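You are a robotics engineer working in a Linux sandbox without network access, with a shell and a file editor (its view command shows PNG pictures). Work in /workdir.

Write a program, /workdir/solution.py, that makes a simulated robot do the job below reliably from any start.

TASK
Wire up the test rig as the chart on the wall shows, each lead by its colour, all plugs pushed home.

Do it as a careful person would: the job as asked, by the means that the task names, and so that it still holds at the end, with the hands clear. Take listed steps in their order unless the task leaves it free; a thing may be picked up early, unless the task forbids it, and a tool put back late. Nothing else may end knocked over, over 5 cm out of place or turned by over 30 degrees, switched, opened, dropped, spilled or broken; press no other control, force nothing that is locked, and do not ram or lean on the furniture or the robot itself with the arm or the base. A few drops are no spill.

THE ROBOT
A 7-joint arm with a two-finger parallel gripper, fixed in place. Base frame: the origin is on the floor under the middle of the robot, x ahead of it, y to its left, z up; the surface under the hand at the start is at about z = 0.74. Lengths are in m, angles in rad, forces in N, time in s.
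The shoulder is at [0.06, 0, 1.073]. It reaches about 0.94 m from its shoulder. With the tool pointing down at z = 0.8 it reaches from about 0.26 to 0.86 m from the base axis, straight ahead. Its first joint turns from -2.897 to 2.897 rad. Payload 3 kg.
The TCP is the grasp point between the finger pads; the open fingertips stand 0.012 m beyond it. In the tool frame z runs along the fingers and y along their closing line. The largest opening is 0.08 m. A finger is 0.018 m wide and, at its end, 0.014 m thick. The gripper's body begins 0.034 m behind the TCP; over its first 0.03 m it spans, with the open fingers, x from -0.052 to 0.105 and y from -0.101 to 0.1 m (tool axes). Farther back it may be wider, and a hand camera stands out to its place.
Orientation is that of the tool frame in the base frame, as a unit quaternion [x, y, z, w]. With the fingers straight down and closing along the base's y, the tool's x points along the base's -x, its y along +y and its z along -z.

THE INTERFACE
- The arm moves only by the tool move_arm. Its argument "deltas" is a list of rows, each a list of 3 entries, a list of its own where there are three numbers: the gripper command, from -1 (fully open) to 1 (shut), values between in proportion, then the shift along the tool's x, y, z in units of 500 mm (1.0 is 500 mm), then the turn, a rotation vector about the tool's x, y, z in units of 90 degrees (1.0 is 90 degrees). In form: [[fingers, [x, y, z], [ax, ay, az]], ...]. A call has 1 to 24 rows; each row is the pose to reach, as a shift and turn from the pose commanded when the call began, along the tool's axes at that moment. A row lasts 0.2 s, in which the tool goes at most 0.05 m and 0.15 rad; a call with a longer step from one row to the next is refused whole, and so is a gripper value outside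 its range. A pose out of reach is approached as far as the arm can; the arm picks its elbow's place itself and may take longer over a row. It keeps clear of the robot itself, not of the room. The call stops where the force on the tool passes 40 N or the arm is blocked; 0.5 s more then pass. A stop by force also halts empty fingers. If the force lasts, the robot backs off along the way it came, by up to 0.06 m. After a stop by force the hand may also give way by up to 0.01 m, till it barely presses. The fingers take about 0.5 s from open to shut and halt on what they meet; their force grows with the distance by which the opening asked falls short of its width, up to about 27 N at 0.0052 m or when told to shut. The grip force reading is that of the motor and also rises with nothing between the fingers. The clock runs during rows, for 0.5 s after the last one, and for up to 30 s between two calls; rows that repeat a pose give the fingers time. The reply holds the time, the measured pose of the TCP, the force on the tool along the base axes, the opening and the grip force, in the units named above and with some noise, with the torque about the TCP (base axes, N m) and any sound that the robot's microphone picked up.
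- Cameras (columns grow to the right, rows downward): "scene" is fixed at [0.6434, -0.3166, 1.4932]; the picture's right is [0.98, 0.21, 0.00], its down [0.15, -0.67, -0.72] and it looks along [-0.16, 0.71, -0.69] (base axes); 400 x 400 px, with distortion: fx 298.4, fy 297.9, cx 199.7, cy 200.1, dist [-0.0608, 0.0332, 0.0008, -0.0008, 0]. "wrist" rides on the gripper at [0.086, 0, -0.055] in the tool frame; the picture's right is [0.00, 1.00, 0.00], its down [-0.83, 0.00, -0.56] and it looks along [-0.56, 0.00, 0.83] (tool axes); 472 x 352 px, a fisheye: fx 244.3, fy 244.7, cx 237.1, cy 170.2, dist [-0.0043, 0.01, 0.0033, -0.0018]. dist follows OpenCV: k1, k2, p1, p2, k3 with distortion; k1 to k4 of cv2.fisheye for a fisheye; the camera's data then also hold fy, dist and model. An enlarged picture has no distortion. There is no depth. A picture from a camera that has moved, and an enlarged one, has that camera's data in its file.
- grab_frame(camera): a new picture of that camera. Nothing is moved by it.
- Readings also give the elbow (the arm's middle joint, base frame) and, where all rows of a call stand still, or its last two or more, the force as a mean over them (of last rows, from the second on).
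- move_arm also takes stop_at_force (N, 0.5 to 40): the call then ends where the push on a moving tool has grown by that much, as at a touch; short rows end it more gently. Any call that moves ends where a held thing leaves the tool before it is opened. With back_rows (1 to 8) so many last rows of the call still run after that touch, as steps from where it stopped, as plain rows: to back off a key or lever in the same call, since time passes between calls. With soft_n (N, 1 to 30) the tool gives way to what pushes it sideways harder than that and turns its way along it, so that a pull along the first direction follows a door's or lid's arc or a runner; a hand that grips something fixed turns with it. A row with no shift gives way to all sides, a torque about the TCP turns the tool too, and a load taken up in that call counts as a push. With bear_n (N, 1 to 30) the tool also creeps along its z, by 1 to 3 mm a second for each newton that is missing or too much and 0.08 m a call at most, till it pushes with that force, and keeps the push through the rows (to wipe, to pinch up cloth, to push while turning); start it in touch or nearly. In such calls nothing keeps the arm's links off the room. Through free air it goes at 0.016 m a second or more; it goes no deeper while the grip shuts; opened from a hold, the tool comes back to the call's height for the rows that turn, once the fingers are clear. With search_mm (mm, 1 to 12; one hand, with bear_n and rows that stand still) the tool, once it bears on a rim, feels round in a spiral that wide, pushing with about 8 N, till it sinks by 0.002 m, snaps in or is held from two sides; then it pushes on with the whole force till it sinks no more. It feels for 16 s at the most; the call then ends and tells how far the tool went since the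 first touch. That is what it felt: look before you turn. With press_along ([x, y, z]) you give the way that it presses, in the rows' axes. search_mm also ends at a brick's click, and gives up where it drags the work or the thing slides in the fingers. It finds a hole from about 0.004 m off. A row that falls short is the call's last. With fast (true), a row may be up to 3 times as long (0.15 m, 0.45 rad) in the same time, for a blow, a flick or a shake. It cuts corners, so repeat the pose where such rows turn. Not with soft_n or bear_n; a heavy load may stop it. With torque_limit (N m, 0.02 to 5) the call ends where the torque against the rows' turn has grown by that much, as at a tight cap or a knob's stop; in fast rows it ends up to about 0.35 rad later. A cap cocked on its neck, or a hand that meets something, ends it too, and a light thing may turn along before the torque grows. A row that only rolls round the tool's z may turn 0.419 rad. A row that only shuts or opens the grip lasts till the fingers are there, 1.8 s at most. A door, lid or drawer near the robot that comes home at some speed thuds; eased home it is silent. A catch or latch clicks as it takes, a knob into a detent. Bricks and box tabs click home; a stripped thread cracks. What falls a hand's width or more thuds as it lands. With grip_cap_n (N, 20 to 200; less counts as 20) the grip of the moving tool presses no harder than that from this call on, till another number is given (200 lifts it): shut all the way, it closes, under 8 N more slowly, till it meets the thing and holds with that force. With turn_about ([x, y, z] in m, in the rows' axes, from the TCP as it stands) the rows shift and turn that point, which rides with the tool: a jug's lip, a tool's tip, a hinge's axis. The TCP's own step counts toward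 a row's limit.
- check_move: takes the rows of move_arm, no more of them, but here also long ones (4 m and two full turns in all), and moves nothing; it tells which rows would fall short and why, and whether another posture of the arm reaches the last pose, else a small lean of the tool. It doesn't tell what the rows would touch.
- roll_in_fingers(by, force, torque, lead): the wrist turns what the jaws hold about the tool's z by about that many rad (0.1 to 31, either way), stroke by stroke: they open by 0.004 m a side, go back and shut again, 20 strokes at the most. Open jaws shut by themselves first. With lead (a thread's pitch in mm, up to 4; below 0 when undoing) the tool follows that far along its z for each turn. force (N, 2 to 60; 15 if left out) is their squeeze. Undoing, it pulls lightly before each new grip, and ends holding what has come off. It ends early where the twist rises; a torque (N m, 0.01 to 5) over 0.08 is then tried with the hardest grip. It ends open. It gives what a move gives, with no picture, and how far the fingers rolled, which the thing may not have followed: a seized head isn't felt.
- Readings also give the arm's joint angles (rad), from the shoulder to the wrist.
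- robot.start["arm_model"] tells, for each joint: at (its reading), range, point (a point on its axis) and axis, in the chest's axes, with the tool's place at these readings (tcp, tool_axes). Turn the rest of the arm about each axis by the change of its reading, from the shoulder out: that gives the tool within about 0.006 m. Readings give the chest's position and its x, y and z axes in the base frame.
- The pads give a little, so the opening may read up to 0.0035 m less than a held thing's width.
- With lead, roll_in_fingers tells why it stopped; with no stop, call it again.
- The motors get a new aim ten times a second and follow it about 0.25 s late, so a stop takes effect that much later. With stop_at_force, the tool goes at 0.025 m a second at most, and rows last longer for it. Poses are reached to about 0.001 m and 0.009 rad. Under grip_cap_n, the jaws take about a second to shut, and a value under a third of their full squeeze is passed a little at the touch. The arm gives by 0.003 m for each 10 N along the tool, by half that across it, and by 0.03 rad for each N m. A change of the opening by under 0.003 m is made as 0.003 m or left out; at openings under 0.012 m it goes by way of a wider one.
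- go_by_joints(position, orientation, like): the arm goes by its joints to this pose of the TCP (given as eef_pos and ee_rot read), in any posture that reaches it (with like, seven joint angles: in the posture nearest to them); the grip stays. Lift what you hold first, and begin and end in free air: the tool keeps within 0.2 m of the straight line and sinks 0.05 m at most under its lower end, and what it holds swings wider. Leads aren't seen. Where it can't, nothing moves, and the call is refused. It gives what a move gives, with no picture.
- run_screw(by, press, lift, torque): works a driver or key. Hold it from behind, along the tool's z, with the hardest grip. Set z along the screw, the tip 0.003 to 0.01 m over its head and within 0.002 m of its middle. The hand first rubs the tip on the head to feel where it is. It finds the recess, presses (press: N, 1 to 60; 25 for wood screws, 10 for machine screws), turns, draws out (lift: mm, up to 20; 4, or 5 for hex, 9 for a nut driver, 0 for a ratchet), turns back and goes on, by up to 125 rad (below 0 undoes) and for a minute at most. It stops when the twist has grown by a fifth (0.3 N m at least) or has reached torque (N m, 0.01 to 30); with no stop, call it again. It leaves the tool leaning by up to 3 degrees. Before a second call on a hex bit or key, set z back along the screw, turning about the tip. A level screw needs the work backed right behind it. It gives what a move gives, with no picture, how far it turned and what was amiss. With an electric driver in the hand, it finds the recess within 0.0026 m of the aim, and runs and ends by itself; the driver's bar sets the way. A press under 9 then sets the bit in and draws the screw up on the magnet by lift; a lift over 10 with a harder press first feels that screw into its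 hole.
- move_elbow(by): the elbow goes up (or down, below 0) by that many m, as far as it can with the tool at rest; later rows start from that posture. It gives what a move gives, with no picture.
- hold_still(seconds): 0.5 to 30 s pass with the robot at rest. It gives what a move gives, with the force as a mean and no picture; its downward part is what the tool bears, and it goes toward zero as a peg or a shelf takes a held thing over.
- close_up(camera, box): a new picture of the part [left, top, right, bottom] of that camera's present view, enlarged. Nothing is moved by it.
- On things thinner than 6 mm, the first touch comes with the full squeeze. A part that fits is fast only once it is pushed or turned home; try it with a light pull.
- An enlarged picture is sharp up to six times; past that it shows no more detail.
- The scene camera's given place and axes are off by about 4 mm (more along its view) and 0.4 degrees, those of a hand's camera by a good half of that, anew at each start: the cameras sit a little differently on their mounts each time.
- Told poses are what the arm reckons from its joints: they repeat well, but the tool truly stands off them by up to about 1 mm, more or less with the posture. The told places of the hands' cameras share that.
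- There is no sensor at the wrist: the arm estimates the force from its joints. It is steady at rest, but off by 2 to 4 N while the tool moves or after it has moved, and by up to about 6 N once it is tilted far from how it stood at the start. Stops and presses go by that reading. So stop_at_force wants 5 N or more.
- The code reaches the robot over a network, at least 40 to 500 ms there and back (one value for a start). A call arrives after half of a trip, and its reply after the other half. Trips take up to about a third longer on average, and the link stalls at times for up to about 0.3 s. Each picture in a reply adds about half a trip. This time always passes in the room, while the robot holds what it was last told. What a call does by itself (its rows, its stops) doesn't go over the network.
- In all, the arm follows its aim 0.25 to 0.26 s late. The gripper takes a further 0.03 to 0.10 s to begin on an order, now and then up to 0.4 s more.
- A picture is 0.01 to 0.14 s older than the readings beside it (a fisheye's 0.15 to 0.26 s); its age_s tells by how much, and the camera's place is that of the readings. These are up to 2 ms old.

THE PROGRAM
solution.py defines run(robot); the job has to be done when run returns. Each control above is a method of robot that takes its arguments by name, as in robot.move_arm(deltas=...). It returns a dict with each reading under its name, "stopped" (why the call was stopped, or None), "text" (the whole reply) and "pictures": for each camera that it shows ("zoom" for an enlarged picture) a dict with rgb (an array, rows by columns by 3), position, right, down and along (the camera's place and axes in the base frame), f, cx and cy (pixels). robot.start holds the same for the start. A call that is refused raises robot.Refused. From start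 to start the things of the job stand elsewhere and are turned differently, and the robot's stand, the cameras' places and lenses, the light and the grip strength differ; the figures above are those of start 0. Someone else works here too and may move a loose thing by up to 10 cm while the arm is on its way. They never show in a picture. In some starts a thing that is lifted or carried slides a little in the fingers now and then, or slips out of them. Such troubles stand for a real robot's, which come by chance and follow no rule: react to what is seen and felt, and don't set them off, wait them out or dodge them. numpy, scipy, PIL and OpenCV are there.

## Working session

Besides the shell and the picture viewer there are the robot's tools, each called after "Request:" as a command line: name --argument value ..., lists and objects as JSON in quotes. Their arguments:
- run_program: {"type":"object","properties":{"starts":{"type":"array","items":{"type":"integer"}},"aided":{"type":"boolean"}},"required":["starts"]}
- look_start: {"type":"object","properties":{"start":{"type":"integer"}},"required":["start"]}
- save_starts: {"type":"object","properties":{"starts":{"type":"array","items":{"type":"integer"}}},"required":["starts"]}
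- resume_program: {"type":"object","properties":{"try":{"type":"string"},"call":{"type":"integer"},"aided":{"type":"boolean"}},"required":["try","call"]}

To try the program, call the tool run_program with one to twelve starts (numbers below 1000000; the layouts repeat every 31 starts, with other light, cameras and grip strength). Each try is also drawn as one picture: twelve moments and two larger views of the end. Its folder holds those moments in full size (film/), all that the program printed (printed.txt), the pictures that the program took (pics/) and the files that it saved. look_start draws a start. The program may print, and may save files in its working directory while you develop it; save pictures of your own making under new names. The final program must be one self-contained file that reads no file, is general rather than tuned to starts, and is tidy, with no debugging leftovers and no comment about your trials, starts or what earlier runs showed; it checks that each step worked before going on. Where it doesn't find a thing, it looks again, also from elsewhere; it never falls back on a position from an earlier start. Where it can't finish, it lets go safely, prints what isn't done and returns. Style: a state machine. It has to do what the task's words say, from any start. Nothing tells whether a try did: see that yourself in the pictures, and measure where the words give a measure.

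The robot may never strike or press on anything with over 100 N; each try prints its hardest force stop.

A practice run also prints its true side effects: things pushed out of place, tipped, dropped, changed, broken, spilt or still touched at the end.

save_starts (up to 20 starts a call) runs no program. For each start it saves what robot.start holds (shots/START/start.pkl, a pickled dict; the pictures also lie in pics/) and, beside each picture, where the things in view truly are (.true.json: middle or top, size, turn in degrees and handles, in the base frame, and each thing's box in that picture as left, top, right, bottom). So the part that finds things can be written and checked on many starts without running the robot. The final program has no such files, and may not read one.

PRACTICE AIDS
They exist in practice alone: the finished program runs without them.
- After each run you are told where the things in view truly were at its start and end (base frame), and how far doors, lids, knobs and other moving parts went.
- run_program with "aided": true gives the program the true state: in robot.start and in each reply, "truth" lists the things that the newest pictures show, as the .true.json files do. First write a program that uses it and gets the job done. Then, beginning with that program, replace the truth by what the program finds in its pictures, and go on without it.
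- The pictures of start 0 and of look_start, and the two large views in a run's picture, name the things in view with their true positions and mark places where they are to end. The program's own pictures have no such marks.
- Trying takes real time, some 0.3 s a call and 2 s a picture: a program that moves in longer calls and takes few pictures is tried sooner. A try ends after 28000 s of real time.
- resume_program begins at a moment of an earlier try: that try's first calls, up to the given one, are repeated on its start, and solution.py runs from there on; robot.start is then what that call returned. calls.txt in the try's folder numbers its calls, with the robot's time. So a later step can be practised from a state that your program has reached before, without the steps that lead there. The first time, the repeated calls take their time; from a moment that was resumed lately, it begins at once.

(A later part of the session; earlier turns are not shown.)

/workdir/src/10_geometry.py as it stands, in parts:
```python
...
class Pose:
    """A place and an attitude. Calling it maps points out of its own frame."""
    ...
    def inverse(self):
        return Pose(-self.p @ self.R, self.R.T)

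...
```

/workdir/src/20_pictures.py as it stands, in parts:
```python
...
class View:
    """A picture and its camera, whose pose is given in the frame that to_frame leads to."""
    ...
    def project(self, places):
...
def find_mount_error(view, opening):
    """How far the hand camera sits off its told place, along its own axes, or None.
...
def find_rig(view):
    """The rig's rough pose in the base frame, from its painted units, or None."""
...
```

```bash
cd /workdir && cat src/20_pictures.py
```

```text
# ---------------------------------------------------------------- pictures


def sample(image, pixels, outside=0.0):
    """An image's values at an array of pixel positions."""
    flat = np.clip(pixels, -9, 9999).astype(np.float32).reshape(-1, 2)
    rows = np.vstack([flat, np.zeros((1024 - len(flat) % 1024, 2), np.float32)]).reshape(-1, 1024, 2)
    values = cv2.remap(np.asarray(image, np.float32), rows, None, cv2.INTER_LINEAR, borderValue=(outside,) * 4)
    return values.reshape(-1, *image.shape[2:])[:len(flat)].reshape(pixels.shape[:-1] + image.shape[2:])


def blur(image, sigma):
    return cv2.GaussianBlur(np.asarray(image, np.float32), (0, 0), sigma)


def morph(mask, operation, size, shape=cv2.MORPH_ELLIPSE):
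    return cv2.morphologyEx(mask.astype(np.uint8), operation, cv2.getStructuringElement(shape, (size, size))) > 0


def outline(pixels):
    """The convex outline of some pixels: the indices of its corners and its outward normals."""
    order = cv2.convexHull(pixels.astype(np.float32), returnPoints=False)[:, 0]
    sides = np.roll(pixels[order], -1, 0) - pixels[order]
    return order, sides[:, ::-1] * (1, -1) / (norm(sides, axis=1, keepdims=True) + 1e-9)


def depth_inside(corners, pixels):
    """How far pixels lie inside the convex outline of the corners."""
    order, normals = outline(corners)
    return (np.sum(corners[order] * normals, 1) - pixels @ normals.T).min(-1)


def hue_maps(rgb):
    """How colourful each pixel of a white-balanced picture is, and how much of each hue it has."""
    rgb = np.asarray(rgb, np.float32)
    hue = cv2.cvtColor(rgb, cv2.COLOR_RGB2HSV)[..., 0]
    colourful = ramp(np.ptp(rgb, axis=2) / (rgb.max(2) + 0.15), 0.2, 0.36)
    off = np.array([np.abs((hue - centre + 180) % 360 - 180) for centre in HUES.values()])
    share = ramp(off - off.min(0), 4, 0) * ramp(off, 32, 22)
    return colourful, dict(zip(HUES, share * colourful))


class View:
    """A picture and its camera, whose pose is given in the frame that to_frame leads to."""

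    def __init__(self, picture, to_frame=Pose(), mount_error=(0, 0, 0)):
        self.rgb = np.asarray(picture["rgb"], np.float32)
        axes = np.array([picture["right"], picture["down"], picture["along"]], float).T
        self.pose = to_frame * Pose(picture["position"], Rotation.from_matrix(axes).as_matrix()) * Pose(mount_error)
        self.focal = np.array([picture["f"], picture.get("fy", picture["f"])])
        self.centre = np.array([picture["cx"], picture["cy"]])
        self.model, self.dist = picture.get("model"), picture.get("dist")

    def project(self, places):
        q = (np.asarray(places) - self.pose.p) @ self.pose.R
        if self.model == "fisheye":
            radius = np.maximum(norm(q[..., :2], axis=-1, keepdims=True), 1e-9)
            angle = np.arctan2(radius, q[..., 2:])
            flat = q[..., :2] / radius * angle * np.polyval([*self.dist[::-1], 1], angle ** 2)
        else:
            flat = q[..., :2] / np.maximum(q[..., 2:], 1e-3)
            if self.dist is not None:
                k1, k2, p1, p2, k3 = self.dist
                r2, tangential = np.sum(flat ** 2, -1, keepdims=True), np.array([p2, p1])
                flat = flat * (np.polyval([k3, k2, k1, 1], r2) + 2 * (flat @ tangential)[..., None]) + r2 * tangential
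        return flat * self.focal + self.centre

    def at(self, image, places, outside=0.0):
        return sample(image, self.project(places), outside)

    def shows(self, places):
        return self.at(np.ones(self.rgb.shape[:2]), places) > 0.99

    def rays(self):
        """The direction of each pixel of a picture without distortion."""
        rows, columns = np.indices(self.rgb.shape[:2])
        flat = (np.stack([columns, rows], -1) - self.centre) / self.focal
        return points(flat[..., 0], flat[..., 1], 1) @ self.pose.R.T

    def silhouette(self, solids):
        """A mask of the pixels that convex solids cover, each given by its corners."""
        mask = np.zeros(self.rgb.shape[:2], np.uint8)
        for corners in solids:
            cv2.fillConvexPoly(mask, cv2.convexHull(np.clip(self.project(corners), -9999, 9999).astype(np.int32)), 1)
        return mask > 0

    def classify(self, table_rgb, distance, known_solids):
        """Sort the pixels of a close-up, given in the rig frame, by their paint."""
        rgb = blur(self.rgb / table_rgb, 0.7)
        colourful, self.paint = hue_maps(rgb)
        rays = self.rays()
        ground = self.pose.p + rays * self.pose.p[2] / np.maximum(-rays[..., 2:], 1e-3)
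        self.hidden = self.silhouette(known_solids)
        self.before_rig = (ground[..., 0] < BOARD_FRONT - 0.001) & ~self.hidden
        table = self.before_rig & (ground[..., 0] > TABLE_FRONT + 0.006) & (abs(ground[..., 1]) < TABLE_HALF - 0.006)

        light = rgb.max(2) + 0.02
        coarse, grey = light[::4, ::4], (table & (colourful < 0.1))[::4, ::4]
        sigma, bare = min(0.012 / distance * self.focal[0] / 4, 25), grey
        for _ in range(3):
            level = (blur(coarse * bare, sigma) + 0.002) / (blur(bare, sigma) + 0.002)
            bare = grey & (coarse > 0.75 * level) & (coarse < 1.15 * level)
        contrast = np.log(light / cv2.resize(level, light.shape[::-1]))

        self.paint["white"] = ramp(contrast, 0.12, 0.26) * (1 - colourful)
        self.paint["black"] = ramp(contrast, -0.5, -0.85) * (1 - colourful)
        self.edges = dict(self.paint, white=2.5 * ramp(contrast, -0.45, 0.55) * (1 - colourful),
                          black=1.5 * ramp(contrast, -0.25, -1.2))
        self.things = np.max(list(self.paint.values()), 0) * self.before_rig

    def foreign(self, colour):
        """Where leads of other colours than this one show in front of the table."""
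        others = np.max([self.paint[name] for name in (*LEAD_HUES, "white") if name != colour], 0)
        return np.clip(others - self.paint[colour] - self.paint["amber"], 0, 1) * self.before_rig


# ---------------------------------------------------------------- hand camera, rig and chart


def find_mount_error(view, opening):
    """How far the hand camera sits off its told place, along its own axes, or None.

    The view is given in the hand frame. Its marks are the two points at the fingers'
    ends where the black pads meet the white fingers.
    """
    step, mark_y, mark_z = 0.0001, opening / 2 + PAD_THICKNESS, -0.010
    ys, zs = mark_y + np.arange(-0.015, 0.015, step), np.arange(0.018, -0.026, -step)
    seen = []
    for side in (-1, 1):
        face = view.at(view.rgb, points(-FINGER_HALF, side * ys, zs[:, None]))
        white, black = cv2.blur(face.min(2), (20, 1)), cv2.blur(face.max(2), (20, 1))
        seam = np.log((white[:, 26:] + 10) / (black[:, :-26] + 10))
        steady = cv2.erode(seam, np.ones((110, 1), np.uint8), borderValue=0)
        row, column = np.unravel_index(steady.argmax(), steady.shape)
        if steady[row, column] < 0.4:
            return None
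        rise = np.diff(face[row - 50:row + 50, column:column + 26].mean((0, 2)))
        rise = np.maximum(rise - 0.3 * rise.max(), 0)
        across = white[row:, column + 26] - black[row:, column]
        end = np.argmax(across < 0.5 * np.median(across[:50]))
        seen.append((-FINGER_HALF, side * (np.average(ys[column:column + 25], weights=rise) + step / 2), zs[row + end]))
    if abs(seen[0][2] - seen[1][2]) > 0.0015:
        return None
    marks = points(-FINGER_HALF, [-mark_y, mark_y], mark_z)
    rays = seen - view.pose.p
    error = least_squares(lambda shift: np.cross(marks - view.pose(shift), rays).ravel() * 1e4, np.zeros(3)).x
    return error if norm(error) < 0.02 else None


def find_rig(view):
    """The rig's rough pose in the base frame, from its painted units, or None."""
    _, paint = hue_maps(blur(view.rgb / np.median(view.rgb, (0, 1)), 0.7))
    step = 0.005
    xs, ys = np.arange(-0.8, 1.3, step), np.arange(-1.2, 1.2, step)
    plane = points(xs, ys[:, None], TABLE_HEIGHT + UNIT_TOP)
    blobs = {}
    for name in PAINTED_UNITS:
        top = view.at(paint[name], plane)
        blobs[name] = np.sqrt(np.maximum(blur(top, 3) - blur(top, 12), 0))
    in_reach = norm(plane[..., :2] - SHOULDER[:2], axis=-1) < 0.9
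    guesses = []
    for yaw in np.radians(np.arange(-140, 141, 2)):
        votes = 0
        for name, (middle, _) in PAINTED_UNITS.items():
            dx, dy, _ = attitude(yaw) @ (UNIT_DEPTH / 2, middle, 0) / step
            votes = votes + cv2.warpAffine(blobs[name], np.float32([[1, 0, -dx], [0, 1, -dy]]), (len(xs), len(ys)))
        row, column = np.unravel_index(np.argmax(votes * in_reach), votes.shape)
        guesses.append((votes[row, column], xs[column], ys[row], yaw))

    def covers(place):
        rig, shares = Pose((*place[:2], TABLE_HEIGHT), attitude(place[2])), []
        for name, (middle, width) in PAINTED_UNITS.items():
            corners = view.project(rig(box((0, middle - width / 2, BOARD_TOP), (UNIT_DEPTH, middle + width / 2, UNIT_TOP))))
            pixels = np.stack(np.meshgrid(*np.linspace(corners.min(0) - 2, corners.max(0) + 2, 50).T), -1)
            weights = ramp(depth_inside(corners, pixels), -1, 1) + 1e-9
            shares.append(np.average(sample(paint[name], pixels), weights=weights))
        return np.array(shares)

    guess = np.array(max(guesses)[1:])
    simplex = guess + np.vstack([np.zeros(3), np.diag([0.008, 0.008, 0.03])])
    best = minimize(lambda place: -covers(place).mean(), guess, method="Nelder-Mead",
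                    options={"initial_simplex": simplex, "xatol": 5e-4, "fatol": 1e-3}).x
    return Pose((*best[:2], TABLE_HEIGHT), attitude(best[2])) if np.sum(covers(best) > 0.3) >= 3 else None


def find_socket(view, socket, doubt):
    """A point on the line of sight to an empty socket, a dark hole in a light rim, or None."""
    step = 0.00015
    width, height, radius = socket.kind.hole
    half_y, half_z, margin = (int(size / step) for size in (width / 2 + 0.0012, height / 2 + 0.0012, doubt))
    dy = np.abs(np.arange(-half_y, half_y + 1)) * step - width / 2 + radius
    dz = np.abs(np.arange(-half_z, half_z + 1))[:, None] * step - height / 2 + radius
    beyond = np.hypot(np.maximum(dy, 0), np.maximum(dz, 0)) + np.minimum(np.maximum(dy, dz), 0) - radius
    bands = (np.exp(-((beyond - 0.0003) / 0.00025) ** 2), np.exp(-((beyond + 0.0004) / 0.0003) ** 2), beyond < -0.0005)
    bands = [np.float32(band / band.sum()) for band in bands]
    ys = socket.y + np.arange(-half_y - margin, half_y + margin + 1) * step
    zs = SOCKET_HEIGHT + np.arange(-half_z - margin, half_z + margin + 1) * step
    best_score, best = 0.13, None
    for x in np.arange(-int(doubt / 0.004), int(doubt / 0.004) + 1) * 0.004:
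        face = view.at(view.rgb.min(2), points(x, ys, zs[:, None]))
        rim, lip, core = (cv2.matchTemplate(np.sqrt(face), band, cv2.TM_CCORR) for band in bands)
        uneven = np.sqrt(np.maximum(cv2.matchTemplate(face, bands[0], cv2.TM_CCORR) - rim ** 2, 0))
        score = (rim - np.maximum(lip, core) - uneven) / (rim + 1)
        row, column = np.unravel_index(score.argmax(), score.shape)
        if score[row, column] > best_score:
            best_score, best = score[row, column], np.array([x, ys[column + half_y], zs[row + half_z]])
    return best


def fit_rig(rig, sightings):
    """The rig pose that suits the lines of sight (socket, eye, point), all in the base frame."""
    local = np.array([(0, socket.y, SOCKET_HEIGHT) for socket, _, _ in sightings])
    eyes = np.array([eye for _, eye, _ in sightings])
    rays = np.array([(point - eye) / norm(point - eye) for _, eye, point in sightings])

    def misses(place):
        off = np.cross(Pose(place[:3], attitude(place[3]))(local) - eyes, rays)
        return np.r_[off.ravel() / 0.0004, (place[2] - TABLE_HEIGHT) / 0.001, (place[3] - rig.yaw) / 0.05]

    place = least_squares(misses, [*rig.p, rig.yaw], loss="soft_l1", x_scale=0.001).x
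    return Pose(place[:3], attitude(place[3]))


def read_chart(views, table_rgb):
    """The colour that the chart gives each socket, or None if it doesn't make sense."""
    ys, zs = np.arange(0.45, -0.45, -0.001), np.arange(0.45, 0.12, -0.001)
    wall = points(WALL, ys, zs[:, None])
    _, paint = hue_maps(np.max([view.at(view.rgb, wall) for view in views], 0) / table_rgb)
    blocks = []
    for name, (middle, _) in PAINTED_UNITS.items():
        solid = morph(morph(paint[name] > 0.5, cv2.MORPH_CLOSE, 13, cv2.MORPH_RECT), cv2.MORPH_OPEN, 21, cv2.MORPH_RECT)
        count, labels, stats, _ = cv2.connectedComponentsWithStats(solid.astype(np.uint8))
        if count < 2:
            return None
        rows, columns = np.nonzero(labels == 1 + stats[1:, cv2.CC_STAT_AREA].argmax())
        blocks.append((middle, (columns.min() + columns.max()) / 2, rows.max()))
    middles, columns, feet = np.array(blocks).T
    to_column, row = np.polyfit(middles, columns, 1), int(np.median(feet))
    wiring = {}
    for socket in SOCKETS:
        patch = np.stack(np.meshgrid(np.polyval(to_column, socket.y) + np.arange(-2, 3), row + np.arange(5, 15)), -1)
        share, colour = max((sample(paint[name], patch).mean(), name) for name in LEAD_HUES)
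        wiring[socket] = colour if share > 0.3 else "white"
    ends = Counter((colour, socket.kind) for socket, colour in wiring.items())
    return wiring if set(ends.values()) == {2} and len(ends) == len(set(wiring.values())) else None
```

```bash
cd /workdir && cat src/30_plugs.py; cat dev.py; cat mont.py
```

```text
# ---------------------------------------------------------------- plugs in pictures

# match is the share of the plug's outline that was found where the pose puts it.
Plug = namedtuple("Plug", "colour kind pose match")

# How freely a fit may shift and turn a plug along and about its own axes.
LYING = np.array([0.01, 0.01, 0.0003, 0.01, 0.02, 0.3])
ON_EDGE = np.array([0.01, 0.0003, 0.01, 0.01, 0.3, 0.02])
ANYHOW = np.array([0.01, 0.01, 0.005, 0.2, 0.2, 0.3])
GRIPPED = np.array([0.002, 0.001, 0.0006, 0.005, 0.1, 0.01])
SEATED = np.array([0.005, 0.001, 0.0001, 0.005, 0.01, 0.01])


def contour(view, plug):
    """For each part: its paint, points of its visible outline (plug frame) and their normals in the picture."""
    parts = PLUG_PARTS[plug.kind]
    corners = [view.project(plug.pose(part)) for part in parts]
    eye = plug.pose.inverse()(view.pose.p)[0]
    nearer = {1: eye < -BODY_HALF, 2: eye > BODY_HALF}
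    for index, paint in enumerate((plug.colour, "black", plug.kind.tip_paint)):
        if paint is None:
            continue
        order, normals = outline(corners[index])
        starts, ends = parts[index][order], parts[index][np.roll(order, -1)]
        lengths = norm(np.roll(corners[index][order], -1, 0) - corners[index][order], axis=1) + 1e-9
        count = 20 if index else 56
        along = (np.arange(count) + 0.5) / count * lengths.sum()
        side = np.searchsorted(np.cumsum(lengths), along)
        back = (np.cumsum(lengths)[side] - along) / lengths[side]
        local = ends[side] + (starts - ends)[side] * back[:, None]
        pixels = view.project(plug.pose(local))
        visible = np.all((pixels > 2) & (pixels < np.array(view.rgb.shape[1::-1]) - 3), 1)
        covers = [k for k in nearer if nearer[k]] if index == 0 else [] if nearer[index] else [0]
        for k in covers:
            visible &= depth_inside(corners[k], pixels) < -1
        yield index, paint, local[visible], normals[side][visible]


def measure_edges(view, plug, reach, foreign):
    """Seek a plug's edges across its outline.

    Returns for each point of the outline its part, the edge's offset and strength, whether
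    another lead hides it, and how the offset changes with the plug's shift and turn.
    """
    offsets = np.linspace(-reach, reach, 41)
    metre = view.focal[0] / max(view.pose.inverse()(plug.pose.p)[2], 0.02)
    lip = max(0.0004 * metre, 1.2)
    found = []
    for index, paint, local, normals in contour(view, plug):
        pixels = view.project(plug.pose(local))
        line = pixels[:, None] + normals[:, None] * offsets[:, None] * metre
        out = normals[:, None] * lip
        inner, outer = (sum(sample(view.edges[paint], line + sign * k * out) for k in (0.35, 1)) / 2 for sign in (-1, 1))
        fall = (inner - outer) * (1 - sample(foreign, line + 1.5 * out, 1.0))
        best = np.argmax(np.tanh(1.5 * fall) * (1 - 0.35 * (offsets / reach) ** 2), 1)
        slope = np.stack([np.sum((view.project(plug.pose(local + axis * 1e-4)) - pixels) * normals, 1)
                          for axis in np.eye(3)], 1) / (1e-4 * metre)
        hidden = np.maximum(sample(foreign, pixels - out[:, 0]), sample(foreign, pixels + 1.5 * out[:, 0])) > 0.4
        found.append((np.full(len(local), index), offsets[best], ramp(fall[np.arange(len(local)), best], 0.1, 0.35),
                      hidden, np.hstack([slope, np.cross(local, slope)])))
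    return [np.concatenate(column) for column in zip(*found)]


def outline_match(view, plug, foreign):
    """The share of a plug's outline that lies on edges of the picture."""
    part, offset, strength, hidden, _ = measure_edges(view, plug, 0.002, foreign)
    hit = np.where(hidden, 0.5, strength * ramp(np.abs(offset), 0.0011, 0.0005))
    body, ends = hit[part == 0], hit[part > 0]
    return 0.65 * body.sum() / max(len(body), 40) + 0.35 * ends.sum() / max(len(ends), 10)


def fit_plug(views, guesses, freedom, reach=0.004):
    """Fit each guess at a plug to the edges in the views; returns the one that matches best."""
    foreign = [view.foreign(guesses[0].colour) for view in views]
    fits = []
    for guess in guesses:
        plug, change = guess, np.zeros(6)
        for span in np.geomspace(reach, 0.001, 7):
            edges = [measure_edges(view, plug, span, mask) for view, mask in zip(views, foreign)]
            _, offset, strength, _, slope = (np.concatenate(column) for column in zip(*edges))
            step = np.zeros(6)
            for _ in range(3):
                weight = strength / (1 + ((offset - slope @ step) / (0.3 * span)) ** 2) / 0.001 ** 2
                step = np.linalg.solve(slope.T * weight @ slope + np.diag(freedom ** -2.0),
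                                       slope.T * weight @ offset - change / freedom ** 2)
            change = change + step
            plug = guess._replace(pose=guess.pose.varied(change))
        match = np.mean([outline_match(view, plug, mask) for view, mask in zip(views, foreign)])
        fits.append(plug._replace(match=match))
    return max(fits, key=lambda plug: plug.match)


def distinct(plugs):
    """The plugs, best match first, without those that repeat a better one."""
    kept = []
    for plug in sorted(plugs, key=lambda plug: -plug.match):
        if all(norm(plug.pose.p - other.pose.p) > 0.0095 for other in kept):
            kept.append(plug)
    return kept


def find_plugs(view, colour, kind, middle, radius):
    """The loose plugs of one colour that lie round a place on the table."""
    width, height, _ = kind.body
    span = np.arange(-radius, radius, 0.001)
    plane = points(middle[0] + span[:, None], middle[1] + span, 0.7 * height)
    own = view.paint[colour] * view.before_rig
    foreign = view.foreign(colour)
    mask = view.at(own, plane) > 0.5
    mask |= morph(mask, cv2.MORPH_CLOSE, 9) & (view.at(foreign, plane) > 0.2)
    thick = cv2.distanceTransform(morph(mask, cv2.MORPH_CLOSE, 3).astype(np.uint8), cv2.DIST_L2, 3) > 3.6
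    places = plane[::2, ::2][thick[::2, ::2]]
    places = places[(places[:, 0] > TABLE_FRONT - 0.01) & (np.abs(places[:, 1]) < TABLE_HALF + 0.01)]
    places = places[::len(places) // 800 + 1]
    if not len(places):
        return []

    yaws = np.radians(np.arange(0, 360, 10))
    turns = np.array([attitude(yaw) for yaw in yaws])

    def share(image, xs, ys):
        local = points(np.array(xs)[:, None], ys, 0).reshape(-1, 3)
        return view.at(image, places[:, None, None] + local @ turns.transpose(0, 2, 1)).mean(-1)

    lengthwise = np.linspace(-0.010, 0.010, 5)
    score = (2 * share(own + 0.7 * foreign, lengthwise, np.array([-0.36, 0, 0.36]) * width)
             + share(view.paint["black"] * view.before_rig + 0.4 * foreign, [-0.015, -0.0175, -0.020], [-0.001, 0.001])
             + 0.5 * share(own, [-0.025, -0.028], [0])
             - share(own, lengthwise, [-width / 2 - 0.004, width / 2 + 0.004])
             - 0.5 * share(own, [0.016, 0.024], [-0.002, 0.002]))
    plugs = []
    while score.max() > 1.5 and len(plugs) < 4:
        k, turn = np.unravel_index(score.argmax(), score.shape)
        x, y, _ = places[k]
        plug = fit_plug([view], [Plug(colour, kind, Pose((x, y, height / 2), turns[turn]), 0)], LYING)
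        if plug.match < 0.85 and width > height:
            on_edge = Plug(colour, kind, Pose((x, y, width / 2), attitude(yaws[turn], 0, np.pi / 2)), 0)
            plug = max(plug, fit_plug([view], [on_edge], ON_EDGE), key=lambda fit: fit.match)
        if plug.match < 0.7:
            plug = max(plug, fit_plug([view], [plug], ANYHOW), key=lambda fit: fit.match)
        plugs.append(plug)
        off = (places - places[k]) @ turns[turn]
        score[(np.abs(off[:, 0]) < 0.02) & (np.abs(off[:, 1]) < width / 2 + 0.003)] = 0
    return distinct(plug for plug in plugs if plug.match > 0.45)


def find_clutter(views, plug):
    """What lies round a plug, as far as the views agree on it.

    Returns square millimetres of the table, in the plug's level frame, under things that lie
    flat, under things that stand as high as the plug or higher, and under other plugs.
    """
    span = np.arange(-0.048, 0.0485, 0.001)
    x, y = np.meshgrid(span, span, indexing="ij")
    level = Pose((*plug.pose.p[:2], 0), attitude(plug.pose.yaw))
    space = level(points(x[..., None], y[..., None], np.r_[0.002, np.arange(0.008, 0.031, 0.002)]))
    possible, seen = True, 0
    for view in views:
        itself = view.silhouette(plug.pose(part) for part in PLUG_PARTS[plug.kind])
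        border = int(0.0012 * view.focal[0] / norm(plug.pose.p - view.pose.p))
        other = np.where(morph(itself, cv2.MORPH_DILATE, 2 * border + 1), view.foreign(plug.colour), view.things)
        pixels = view.project(space)
        possible = possible & (sample(np.maximum(view.things, view.hidden | itself), pixels, 1.0) > 0.5)
        seen = seen + (sample(other, pixels) > 0.5)
    filled = possible & (seen >= 2)
    own_cord = (x < -BODY_HALF - BOOT_LENGTH) & (np.abs(y) < 0.004)
    high = filled[..., 1:].any(-1)
    cells = np.stack([x, y], -1)
    return (cells[morph(filled[..., 0], cv2.MORPH_OPEN, 2) & ~own_cord], cells[high & ~own_cord],
            cells[morph(filled[..., 1], cv2.MORPH_OPEN, 9)])


import sys,json; sys.path.insert(0,'/workdir/old')
from base0 import *
from mont import mont
def load(path):
    d=json.load(open(path.replace('.png','.json'))); d['rgb']=cv2.imread(path)[...,::-1].copy(); return d
exec(open('/workdir/old/rig0.py').read())
np.set_printoptions(precision=4,suppress=True,linewidth=170)
import cv2,numpy as np,sys
def mont(ims,cols,out,scale=1):
    ims=[cv2.imread(i) if isinstance(i,str) else i for i in ims]
    if scale!=1: ims=[cv2.resize(i,None,fx=scale,fy=scale,interpolation=cv2.INTER_CUBIC if scale>1 else cv2.INTER_AREA) for i in ims]
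    h=max(i.shape[0] for i in ims);w=max(i.shape[1] for i in ims)
    rows=(len(ims)+cols-1)//cols
    M=np.zeros((rows*h,cols*w,3),np.uint8)
    for k,i in enumerate(ims):
        if i.ndim==2: i=np.dstack([i]*3)
        M[k//cols*h:k//cols*h+i.shape[0],k%cols*w:k%cols*w+i.shape[1]]=i
    cv2.imwrite(out,M)
if __name__=='__main__':
    mont(sys.argv[4:],int(sys.argv[2]),sys.argv[1],float(sys.argv[3]))
```

```bash
cd /workdir && cat exp/e5.py; cat old/base0.py; ls runs runs/008_start0 shots/0 shots/0/pics
```

```text
def run(robot):
    j=Job0(robot); a=j.a; j.x=np.array([0.591,0.4271,0.7635,0.7854,-0.0014,-0.0042,-0.0049,0.003,-0.0044,0.0007]); Z=rz(j.x[3]); O=j.x[:3]*[1,1,0]
    np.set_printoptions(precision=4,suppress=True,linewidth=170)
    def cam_at(c,R): a.go(c-R@j.mp,R,hold=1)
    cam_at(O+Z@[-0.17,0,1.12],down(j.x[3],-0.3))
    robot.grab_frame(camera='wrist')
    for y in (0.32,0,-0.32): j.zoom(O+Z@[-0.15,y,0.74],0.17,'survey')
    for name,c,yaw in [('purple',[0.385,0.561,0.745],16),('red',[0.525,0.397,0.745],30),('blue',[0.773,0.197,0.745],32),('white',[0.666,0.058,0.745],18)]:
        c=np.array(c); y=np.radians(yaw)
        cam_at(c+[0,0,0.15],down(y,-0.15)); j.zoom(c,0.028,name)
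        for dy in ((0,1.57) if name!='blue' else (0,)):
            cam_at(c+rz(y+dy)@[-0.15,0,0.11],down(y+dy,0.3)); j.zoom(c,0.028,name)
    print([t for t in robot.grab_frame(camera='wrist')['truth'] if t['name']=='white plug'])
    sv=View(robot.start['pictures']['scene']); P=O+Z@[-0.17,-0.2,0.9]; d=P-sv.p; az=np.arctan2(d[1],d[0]); el=np.arctan2(-d[2],np.hypot(*d[:2]))
    a.jaws(0.02)
    for R in (down(az-np.pi/2,0,-el),down(az,-el)):
        a.go(P,R); u=sv.project(a.p-a.R[:,2]*0.06)
        j.log.append(('hand',dict(a.r),robot.close_up(camera='scene',box=[int(u[0]-55),int(u[1]-55),int(u[0]+55),int(u[1]+55)])['pictures']['zoom']))
    P=O+Z@[-0.08,-0.35,0.79]
    a.go(P+[0,0,.05],down(j.x[3]))
    for p in (0,20,26,30,34,38,42):
        R=down(j.x[3],np.radians(p)); a.go(P*[1,1,0]+[0,0,0.765 if p<25 else 0.785],R); r=a.go(P*[1,1,0]+[0,0,0.745],R,step=0.002,stop_at_force=6); print(p,r['eef_pos'][2],r['ft_force'],r['ft_torque'],r['stopped'])
    a.go(P+[0,0,.05],down(j.x[3]))
    pickle.dump((j.x,j.log),open('log.pkl','wb'))
import numpy as np, cv2, pickle, time
from scipy.spatial.transform import Rotation as Rot

class View:
    def __init__(s, pic):
        s.rgb = np.asarray(pic['rgb']) if 'rgb' in pic else None
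        s.p = np.array(pic['position'], float)
        R = np.array([pic['right'], pic['down'], pic['along']], float).T
        u,_,vt=np.linalg.svd(R); s.R=u@vt
        s.f = np.array([pic['f'], pic.get('fy', pic['f'])]); s.c = np.array([pic['cx'], pic['cy']])
        s.model = pic.get('model'); s.dist = np.array(pic.get('dist', [0]*5), float)
    def project(s, P):
        q = (np.asarray(P, float) - s.p) @ s.R
        if s.model == 'fisheye':
            r = np.maximum(np.hypot(q[...,0], q[...,1]),1e-9); t = np.arctan2(r, q[...,2]); k=s.dist
            d = t*(1+k[0]*t**2+k[1]*t**4+k[2]*t**6+k[3]*t**8)
            xy = q[...,:2]*(d/r)[...,None]
        else:
            xy = q[...,:2]/q[...,2:]
            if s.model:
                k1,k2,p1,p2,k3=s.dist; x,y=xy[...,0],xy[...,1]; r2=x*x+y*y; g=1+k1*r2+k2*r2**2+k3*r2**3
                xy=np.stack([x*g+2*p1*x*y+p2*(r2+2*x*x), y*g+p1*(r2+2*y*y)+2*p2*x*y],-1)
        return xy*s.f+s.c
    def ray(s, uv):
        uv=np.asarray(uv,float); sh=uv.shape[:-1]; K=np.array([[s.f[0],0,s.c[0]],[0,s.f[1],s.c[1]],[0,0,1]])
        pts=uv.reshape(-1,1,2)
        xy=(cv2.fisheye.undistortPoints(pts,K,s.dist) if s.model=='fisheye' else cv2.undistortPoints(pts,K,s.dist)).reshape(-1,2)
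        d=np.c_[xy,np.ones(len(xy))]@s.R.T
        return (d/np.linalg.norm(d,axis=1,keepdims=True)).reshape(*sh,3)
    def on_z(s, uv, z):
        d=s.ray(uv); return s.p+d*((z-s.p[2])/d[...,2:])

def down(yaw, pitch=0., roll=0.):
    return Rot.from_euler('ZYX',[yaw,-pitch,roll]).as_matrix()@np.diag([-1.,1,-1])

class Arm:
    def __init__(s, robot):
        s.robot=robot; s.grip=-1.; s.take(robot.start)
    def take(s, r):
        s.r=r; s.p=np.array(r['eef_pos']); s.R=Rot.from_quat(r['ee_rot']).as_matrix(); return r
    def go(s, p, R=None, step=0.04, turn=0.13, hold=0, **kw):
        R=s.R if R is None else R
        d=s.R.T@(np.asarray(p)-s.p); w=Rot.from_matrix(s.R.T@R).as_rotvec()
        n=int(max(1,np.ceil(np.linalg.norm(d)/step),np.ceil(np.linalg.norm(w)/turn)))
        rows=[[s.grip,list(d*min(k,n)/n/.5),list(w*min(k,n)/n/(np.pi/2))] for k in range(1,n+1+hold)]
        r=s.take(s.robot.move_arm(deltas=rows[:24],**kw))
        if len(rows)>24 and not r['stopped']: return s.go(p,R,step,turn,hold,**kw)
        return r
    def jaws(s,w,**kw):
        s.grip=float(1-w/0.04)
        return s.take(s.robot.move_arm(deltas=[[s.grip,[0,0,0],[0,0,0]]],**kw))
runs:
003_start0
004_start0
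005_start0
006_start0
006_start14
006_start16
006_start45
007_start0
008_start0

runs/008_start0:
calls.txt
film
film.png
log.pkl
pics
printed.txt
solution.py

shots/0:
pics
start.pkl

shots/0/pics:
000_scene.json
000_scene.png
000_scene.true.json
000_wrist.json
000_wrist.png
000_wrist.true.json
```

View /workdir/start0/pics/000_scene.png

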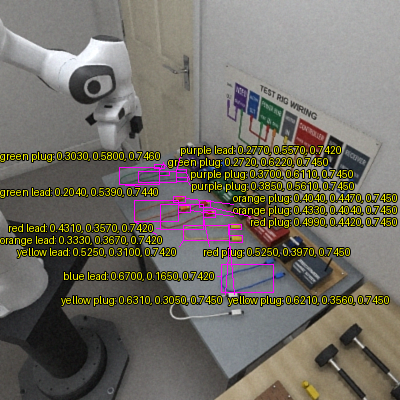

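View /workdir/start0/pics/000_wrist.png

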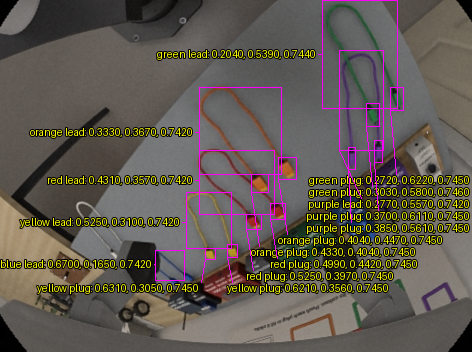

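```bash
cd /workdir && cat > lib.py <<'EOF'
import glob,pickle,time,json,sys,os
for _f in sorted(glob.glob('/workdir/src/[0-8]*.py')):
    exec(compile(open(_f).read(),_f,'exec'))
from mont import mont
np.set_printoptions(precision=4,suppress=True,linewidth=170)
def load(path):
    d=json.load(open(path.replace('.png','.json'))); d['rgb']=cv2.imread(path)[...,::-1].copy(); return d
FLIP=np.diag([-1.,1,-1])
def hand_of(r): return Pose(r['eef_pos'],Rotation.from_quat(r['ee_rot']).as_matrix()@FLIP)
def bgr(v): return np.ascontiguousarray(np.clip(v.rgb,0,255).astype(np.uint8)[...,::-1])
def draw(im,v,plug,col=(255,255,0),scale=1):
    for part in PLUG_PARTS[plug.kind]:
        h=cv2.convexHull((((v.project(plug.pose(part))+.5)*scale-.5)*16).astype(np.int32))
        cv2.polylines(im,[h],True,col,1,cv2.LINE_AA,4)
    return im
EOF
cat > t5.py <<'EOF'
from lib import *
for s in range(31):
    st=pickle.load(open(f'shots/{s}/start.pkl','rb'))
    t=time.time(); r=find_rig(View(st['pictures']['scene'])); dt=time.time()-t
    r2=find_rig(View(st['pictures']['wrist']))
    print(s,None if r is None else (r.p,round(np.degrees(r.yaw),1)),None if r2 is None else (r2.p,round(np.degrees(r2.yaw),1)),round(dt,1), r.inverse()(st['eef_pos']), round(np.degrees(hand_of(st).yaw-r.yaw)), r.inverse()(SHOULDER), r.inverse()(st['pictures']['scene']['position']))
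x,log=pickle.load(open('runs/007_start0/log.pkl','rb'))
print([(l[0],l[1]['grip_width']) for l in log])
log=pickle.load(open('runs/005_start0/log.pkl','rb'))
print([(l[0]['grip_width'],l[1]['f']) for l in log])
EOF
python3 t5.py
```

```text
0 (array([0.5818, 0.4346, 0.74  ]), np.float64(43.7)) (array([0.5984, 0.4298, 0.74  ]), np.float64(44.3)) 0.7 [-0.2679  0.1646  0.2786] -44 [-0.6775  0.0467  0.333 ] [-0.4748 -0.5853  0.7532]
1 (array([0.4986, 0.5262, 0.74  ]), np.float64(44.7)) (array([0.4847, 0.5325, 0.74  ]), np.float64(44.5)) 0.7 [-0.2913  0.0282  0.2858] -45 [-0.6819 -0.0661  0.333 ] [-0.4547  0.6902  0.6967]
2 (array([0.621 , 0.4666, 0.74  ]), np.float64(43.8)) (array([0.6238, 0.463 , 0.74  ]), np.float64(44.4)) 0.6 [-0.3277 -0.0854  0.3035] -44 [-0.7279  0.0515  0.333 ] [-0.4921  0.4362  0.9103]
3 (array([0.5317, 0.4087, 0.74  ]), np.float64(44.1)) (array([0.5569, 0.3907, 0.74  ]), np.float64(44.7)) 0.7 [-0.1071  0.0981  0.2881] -44 [-0.6232  0.0343  0.333 ] [-0.2885 -0.6054  0.8313]
4 (array([0.5624, 0.5277, 0.74  ]), np.float64(44.5)) (array([0.5561, 0.5308, 0.74  ]), np.float64(44.4)) 0.7 [-0.2917 -0.0578  0.3526] -45 [-0.7282 -0.0236  0.333 ] [-0.4193  0.5664  0.8468]
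5 (array([0.6143, 0.3932, 0.74  ]), np.float64(44.1)) (array([0.6231, 0.3882, 0.74  ]), np.float64(44.7)) 0.6 [-0.2309  0.1112  0.2704] -44 [-0.6716  0.1037  0.333 ] [-0.3284 -1.0057  0.8746]
6 (array([0.5843, 0.4383, 0.74  ]), np.float64(44.2)) (array([0.5934, 0.4246, 0.74  ]), np.float64(44.7)) 0.6 [-0.3819  0.286   0.2716] -44 [-0.6814  0.0512  0.333 ] [-0.4767 -0.5828  0.7905]
7 (array([0.5929, 0.4341, 0.74  ]), np.float64(44.6)) None 0.5 [-0.3958 -0.2481  0.3302] -45 [-0.6842  0.0649  0.333 ] [-0.6742  0.5622  1.1653]
8 (array([0.5096, 0.509 , 0.74  ]), np.float64(44.4)) (array([0.5216, 0.4955, 0.74  ]), np.float64(43.8)) 0.5 [-0.4019  0.2241  0.2868] -44 [-0.6773 -0.0489  0.333 ] [-0.4553 -0.7238  0.6317]
9 (array([0.5197, 0.4973, 0.74  ]), np.float64(44.2)) (array([0.5189, 0.5013, 0.74  ]), np.float64(44.1)) 0.7 [-0.3434 -0.1305  0.3439] -44 [-0.6763 -0.0363  0.333 ] [-0.4943  0.6298  1.2088]
10 (array([0.5891, 0.5156, 0.74  ]), np.float64(44.1)) None 0.6 [-0.4462 -0.2405  0.303 ] -44 [-0.7388 -0.0021  0.333 ] [-0.3096 -0.6212  0.813 ]
11 (array([0.5489, 0.5454, 0.74  ]), np.float64(44.1)) (array([0.5561, 0.5327, 0.74  ]), np.float64(44.2)) 0.6 [-0.3139  0.1181  0.2999] -44 [-0.7307 -0.0509  0.333 ] [-0.6255 -0.8966  0.8425]
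12 (array([0.5651, 0.5379, 0.74  ]), np.float64(44.7)) (array([0.5536, 0.5305, 0.74  ]), np.float64(44.4)) 0.6 [-0.4497  0.2711  0.3576] -45 [-0.7374 -0.0273  0.333 ] [-0.4233  0.508   0.8779]
13 (array([0.5127, 0.512 , 0.74  ]), np.float64(44.1)) (array([0.5281, 0.4979, 0.74  ]), np.float64(42.9)) 0.6 [-0.3752  0.3065  0.2654] -44 [-0.6814 -0.0522  0.333 ] [-0.2807 -0.6367  0.7503]
14 (array([ 0.7739, -0.1652,  0.74  ]), np.float64(-0.6)) (array([ 0.7717, -0.1661,  0.74  ]), np.float64(-0.2)) 0.7 [-0.2291  0.0786  0.2972] 1 [-0.7157  0.1571  0.333 ] [-0.4296  0.6504  0.7386]
15 (array([0.48  , 0.5438, 0.74  ]), np.float64(43.8)) (array([0.4805, 0.535 , 0.74  ]), np.float64(44.5)) 0.6 [-0.1951  0.026   0.2796] -44 [-0.6795 -0.1017  0.333 ] [-0.2775 -0.6914  0.8379]
16 (array([0.6783, 0.4293, 0.74  ]), np.float64(44.4)) (array([0.6658, 0.4211, 0.74  ]), np.float64(44.1)) 0.7 [-0.3796  0.3344  0.3294] -44 [-0.7421  0.126   0.333 ] [-0.3697  0.6732  0.7559]
17 (array([0.5791, 0.4388, 0.74  ]), np.float64(43.6)) (array([0.5956, 0.4232, 0.74  ]), np.float64(44.5)) 0.6 [-0.2707  0.2894  0.3473] -44 [-0.6785  0.0407  0.333 ] [-0.3157 -0.5226  0.8742]
18 (array([0.6022, 0.4133, 0.74  ]), np.float64(43.8)) (array([0.5912, 0.4253, 0.74  ]), np.float64(44.7)) 0.7 [-0.2375  0.1602  0.373 ] -44 [-0.6774  0.0766  0.333 ] [-0.2501  0.7865  0.6599]
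19 (array([0.542 , 0.4203, 0.74  ]), np.float64(43.8)) (array([0.553 , 0.3862, 0.74  ]), np.float64(44.3)) 0.6 [-0.1826  0.1475  0.3748] -44 [-0.6387  0.0307  0.333 ] [-0.6148 -0.5612  0.6692]
20 (array([0.5885, 0.4376, 0.74  ]), np.float64(44.4)) (array([0.5951, 0.4206, 0.74  ]), np.float64(43.9)) 0.7 [-0.2725  0.3766  0.339 ] -44 [-0.6838  0.0572  0.333 ] [-0.3735 -0.6866  0.6519]
21 (array([0.621 , 0.4089, 0.74  ]), np.float64(43.8)) (array([0.6298, 0.3929, 0.74  ]), np.float64(44.4)) 0.5 [-0.2143  0.2142  0.3375] -44 [-0.688   0.0927  0.333 ] [-0.1988 -0.6675  0.7318]
22 (array([0.6182, 0.3957, 0.74  ]), np.float64(44.6)) (array([0.6226, 0.3969, 0.74  ]), np.float64(44.8)) 0.6 [-0.3858 -0.1299  0.3493] -44 [-0.6753  0.1101  0.333 ] [-0.3906 -0.776   1.1434]
23 (array([0.5054, 0.4605, 0.74  ]), np.float64(44.0)) None 0.6 [-0.3604 -0.2969  0.3462] -44 [-0.6403 -0.0218  0.333 ] [-0.6095  0.6312  0.6556]
24 (array([0.6162, 0.4057, 0.74  ]), np.float64(43.9)) (array([0.6236, 0.3887, 0.74  ]), np.float64(44.1)) 0.5 [-0.2047  0.2328  0.3119] -44 [-0.6821  0.0929  0.333 ] [-0.5227 -0.6284  0.6397]
25 (array([0.584 , 0.5108, 0.74  ]), np.float64(43.9)) (array([0.5894, 0.4973, 0.74  ]), np.float64(44.9)) 0.5 [-0.2972 -0.0468  0.2978] -44 [-0.7318 -0.0052  0.333 ] [-0.3681 -0.4993  0.873 ]
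26 (array([0.6182, 0.4682, 0.74  ]), np.float64(43.5)) (array([0.6364, 0.4568, 0.74  ]), np.float64(43.8)) 0.6 [-0.3678  0.3635  0.3216] -44 [-0.7271  0.0452  0.333 ] [-0.2546 -0.7249  0.7198]
27 (array([0.5933, 0.4226, 0.74  ]), np.float64(44.1)) None 0.5 [-0.4698 -0.1932  0.3027] -44 [-0.6771  0.0673  0.333 ] [-0.5194 -0.6307  0.7829]
28 (array([0.5342, 0.497 , 0.74  ]), np.float64(43.8)) None 0.6 [-0.3715 -0.1773  0.3251] -44 [-0.6863 -0.0301  0.333 ] [-0.7075  0.562   0.6178]
29 (array([ 0.7688, -0.0528,  0.74  ]), np.float64(-1.0)) (array([ 0.7712, -0.0528,  0.74  ]), np.float64(-0.1)) 0.6 [-0.3748 -0.2421  0.2982] 1 [-0.7096  0.0406  0.333 ] [-0.3237 -0.6792  0.7642]
30 (array([0.5833, 0.5213, 0.74  ]), np.float64(43.6)) None 0.6 [-0.3882 -0.1976  0.2822] -44 [-0.7385 -0.0171  0.333 ] [-0.3689 -0.6613  0.7941]Traceback (most recent call last):
  File "/workdir/t5.py", line 7, in <module>
    x,log=pickle.load(open('runs/007_start0/log.pkl','rb'))
                      ~~~~^^^^^^^^^^^^^^^^^^^^^^^^^^^^^^^^
FileNotFoundError: [Errno 2] No such file or directory: 'runs/007_start0/log.pkl'
```

```bash
cd /workdir && ls -la runs/007_start0 runs/005_start0 runs/008_start0 runs/006_start0; ls runs/007_start0/pics | head -80; cat runs/007_start0/calls.txt | head -30; cat runs/007_start0/pics/$(ls runs/007_start0/pics | grep json | sed -n 8p)
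```

```text
runs/005_start0:
total 12852
drwxr-xr-x  4 agent agent     4096 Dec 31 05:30 .
drwxr-xr-x 11 agent agent     4096 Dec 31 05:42 ..
-rw-r--r--  1 agent agent      741 Jan  1  1970 calls.txt
drwxr-xr-x  2 agent agent     4096 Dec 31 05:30 film
-rw-r--r--  1 agent agent  1021663 Jan  1  1970 film.png
-rw-r--r--  1 agent agent 12105310 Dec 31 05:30 log.pkl
drwxr-xr-x  2 agent agent     4096 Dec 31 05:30 pics
-rw-r--r--  1 agent agent     1390 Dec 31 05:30 printed.txt
-rw-r--r--  1 agent agent     3486 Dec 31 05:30 solution.py

runs/006_start0:
total 8720
drwxr-xr-x  4 agent agent    4096 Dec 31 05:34 .
drwxr-xr-x 11 agent agent    4096 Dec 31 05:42 ..
-rw-r--r--  1 agent agent     439 Jan  1  1970 calls.txt
drwxr-xr-x  2 agent agent    4096 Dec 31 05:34 film
-rw-r--r--  1 agent agent  847354 Jan  1  1970 film.png
-rw-r--r--  1 agent agent 8041402 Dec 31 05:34 log.pkl
drwxr-xr-x  2 agent agent    4096 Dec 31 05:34 pics
-rw-r--r--  1 agent agent     183 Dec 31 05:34 printed.txt
-rw-r--r--  1 agent agent    9202 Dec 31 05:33 solution.py

runs/007_start0:
total 1120
drwxr-xr-x  4 agent agent    4096 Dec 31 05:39 .
drwxr-xr-x 11 agent agent    4096 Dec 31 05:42 ..
-rw-r--r--  1 agent agent    3418 Jan  1  1970 calls.txt
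drwxr-xr-x  2 agent agent    4096 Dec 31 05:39 film
-rw-r--r--  1 agent agent 1105238 Jan  1  1970 film.png
drwxr-xr-x  2 agent agent    4096 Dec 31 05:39 pics
-rw-r--r--  1 agent agent    5293 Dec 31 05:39 printed.txt
-rw-r--r--  1 agent agent   11623 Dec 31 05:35 solution.py

runs/008_start0:
total 11276
drwxr-xr-x  4 agent agent     4096 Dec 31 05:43 .
drwxr-xr-x 11 agent agent     4096 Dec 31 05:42 ..
-rw-r--r--  1 agent agent      917 Jan  1  1970 calls.txt
drwxr-xr-x  2 agent agent     4096 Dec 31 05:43 film
-rw-r--r--  1 agent agent  1127557 Jan  1  1970 film.png
-rw-r--r--  1 agent agent 10375517 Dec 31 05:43 log.pkl
drwxr-xr-x  2 agent agent     4096 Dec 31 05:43 pics
-rw-r--r--  1 agent agent     1376 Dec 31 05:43 printed.txt
-rw-r--r--  1 agent agent    11021 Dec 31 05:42 solution.py
000_scene.json
000_scene.png
000_wrist.json
000_wrist.png
003_wrist.json
003_wrist.png
005_zoom.json
005_zoom.png
010_zoom.json
010_zoom.png
012_zoom.json
012_zoom.png
019_zoom.json
019_zoom.png
023_zoom.json
023_zoom.png
042_zoom.json
042_zoom.png
046_zoom.json
046_zoom.png
047_wrist.json
047_wrist.png
051_wrist.json
051_wrist.png
053_zoom.json
053_zoom.png
058_zoom.json
058_zoom.png
060_zoom.json
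060_zoom.png
067_zoom.json
067_zoom.png
071_zoom.json
071_zoom.png
090_zoom.json
090_zoom.png
095_zoom.json
095_zoom.png
096_wrist.json
096_wrist.png
100_wrist.json
100_wrist.png
102_zoom.json
102_zoom.png
106_zoom.json
106_zoom.png
109_zoom.json
109_zoom.png
115_zoom.json
115_zoom.png
120_zoom.json
120_zoom.png
138_zoom.json
138_zoom.png
143_zoom.json
143_zoom.png
144_wrist.json
144_wrist.png
147_wrist.json
147_wrist.png
150_zoom.json
150_zoom.png
154_zoom.json
154_zoom.png
156_zoom.json
156_zoom.png
163_zoom.json
163_zoom.png
167_zoom.json
167_zoom.png
188_zoom.json
188_zoom.png
192_zoom.json
192_zoom.png
193_wrist.json
193_wrist.png
197_wrist.json
197_wrist.png
1 2.6 s move_arm
2 3.6 s move_arm
3 3.6 s grab_frame
4 4.8 s move_arm
5 4.9 s close_up
6 5.7 s move_arm
7 6.5 s move_arm
8 7.2 s move_arm
9 7.3 s close_up
10 8.3 s move_arm
11 8.4 s close_up
12 9.2 s move_arm
13 10.7 s move_arm
14 11.5 s move_arm
15 12.3 s move_arm
16 13.0 s move_arm
17 13.1 s close_up
18 13.9 s move_arm
19 14.7 s move_arm
20 15.5 s move_arm
21 15.5 s close_up
22 16.3 s move_arm
23 17.1 s move_arm
24 17.9 s move_arm
25 18.6 s move_arm
26 19.4 s move_arm
27 20.2 s move_arm
28 21.0 s move_arm
29 21.8 s move_arm
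30 22.5 s move_arm
{"position": [0.3833, 0.4784, 0.8249], "right": [-0.7003, 0.7139, 0.004], "down": [0.5908, 0.5764, 0.5645], "along": [0.4006, 0.3977, -0.8254], "f": 1016.2, "cx": 248.5, "cy": -240.2, "age_s": 0.227}
```

```bash
cd /workdir && cat > t5.py <<'EOF'
from lib import *
log=pickle.load(open('runs/005_start0/log.pkl','rb'))
print([(i,l[0]['grip_width'],l[1]['f']) for i,l in enumerate(log)])
for i,(r,p) in enumerate(log):
    v=View(p,hand_of(r).inverse())
    print(i,r['grip_width'],p['f'],v.pose.p,find_mount_error(v,r['grip_width']))
x,log=pickle.load(open('runs/008_start0/log.pkl','rb'))
print(x,[(l[0],l[1]['grip_width']) for l in log])
for s in range(8):
    st=pickle.load(open(f'shots/{s}/start.pkl','rb'))
    v=View(st['pictures']['wrist'],hand_of(st).inverse())
    print(s,v.pose.p,find_mount_error(v,st['grip_width']))
EOF
python3 t5.py
```

```text
[(0, 0.0801, 527.4), (1, 0.0801, 527.4), (2, 0.0801, 527.4), (3, 0.0801, 527.4), (4, 0.0801, 527.4), (5, 0.0801, 527.4), (6, 0.0801, 527.4), (7, 0.0801, 527.4), (8, 0.0801, 527.4), (9, 0.0801, 527.4), (10, 0.0801, 527.4), (11, 0.0801, 527.4), (12, 0.0801, 527.4), (13, 0.0801, 527.4), (14, 0.0801, 527.4), (15, 0.04, 639.2), (16, 0.0179, 639.2), (17, 0.0, 639.2)]
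0 0.0801 527.4 [-0.0857  0.0014  0.0549] None
1 0.0801 527.4 [-0.0857  0.0013  0.0549] None
2 0.0801 527.4 [-0.0857  0.0012  0.0549] None
3 0.0801 527.4 [-0.0855  0.0013  0.0547] None
4 0.0801 527.4 [-0.0855  0.0011  0.0552] None
5 0.0801 527.4 [-0.0856  0.0014  0.0549] None
6 0.0801 527.4 [-0.0856  0.0009  0.055 ] None
7 0.0801 527.4 [-0.0856  0.0009  0.055 ] None
8 0.0801 527.4 [-0.0855  0.0013  0.0549] None
9 0.0801 527.4 [-0.0856  0.0013  0.0548] None
10 0.0801 527.4 [-0.0855  0.0008  0.0547] None
11 0.0801 527.4 [-0.0854  0.0014  0.055 ] None
12 0.0801 527.4 [-0.0855  0.0011  0.0546] None
13 0.0801 527.4 [-0.0853  0.001   0.055 ] None
14 0.0801 527.4 [-0.0859  0.001   0.0547] None
15 0.04 639.2 [-0.0858  0.0012  0.0546] [-0.0032 -0.0048 -0.0041]
16 0.0179 639.2 [-0.0857  0.0013  0.0546] [-0.0033 -0.0048 -0.004 ]
17 0.0 639.2 [-0.0857  0.0013  0.0546] None
[ 0.591   0.4271  0.7635  0.7854 -0.0014 -0.0042 -0.0049  0.003  -0.0044  0.0007] [('survey', 0.0801), ('survey', 0.0801), ('survey', 0.0801), ('purple', 0.0801), ('purple', 0.0801), ('purple', 0.0801), ('red', 0.0801), ('red', 0.0801), ('red', 0.0801), ('blue', 0.0801), ('blue', 0.0801), ('white', 0.0801), ('white', 0.0801), ('white', 0.0801), ('hand', 0.02), ('hand', 0.02)]
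0 [-0.0865  0.0005  0.0548] [-0.0025 -0.0042 -0.0035]
1 [-0.0866 -0.0005  0.0549] [ 0.0015  0.0015 -0.001 ]
2 [-0.0863  0.0003  0.0547] [-0.001   0.0019 -0.0008]
3 [-0.0845 -0.0004  0.0551] [ 0.0003 -0.0015 -0.003 ]
4 [-0.0847 -0.0002  0.0549] [ 0.0013 -0.003  -0.0011]
5 [-0.0864  0.0006  0.0545] [-0.0005  0.003  -0.0036]
6 [-0.0846  0.0001  0.0547] [-0.0007 -0.0018 -0.0044]
7 [-0.0864 -0.0002  0.0546] [ 0.0005 -0.0018  0.0026]
```

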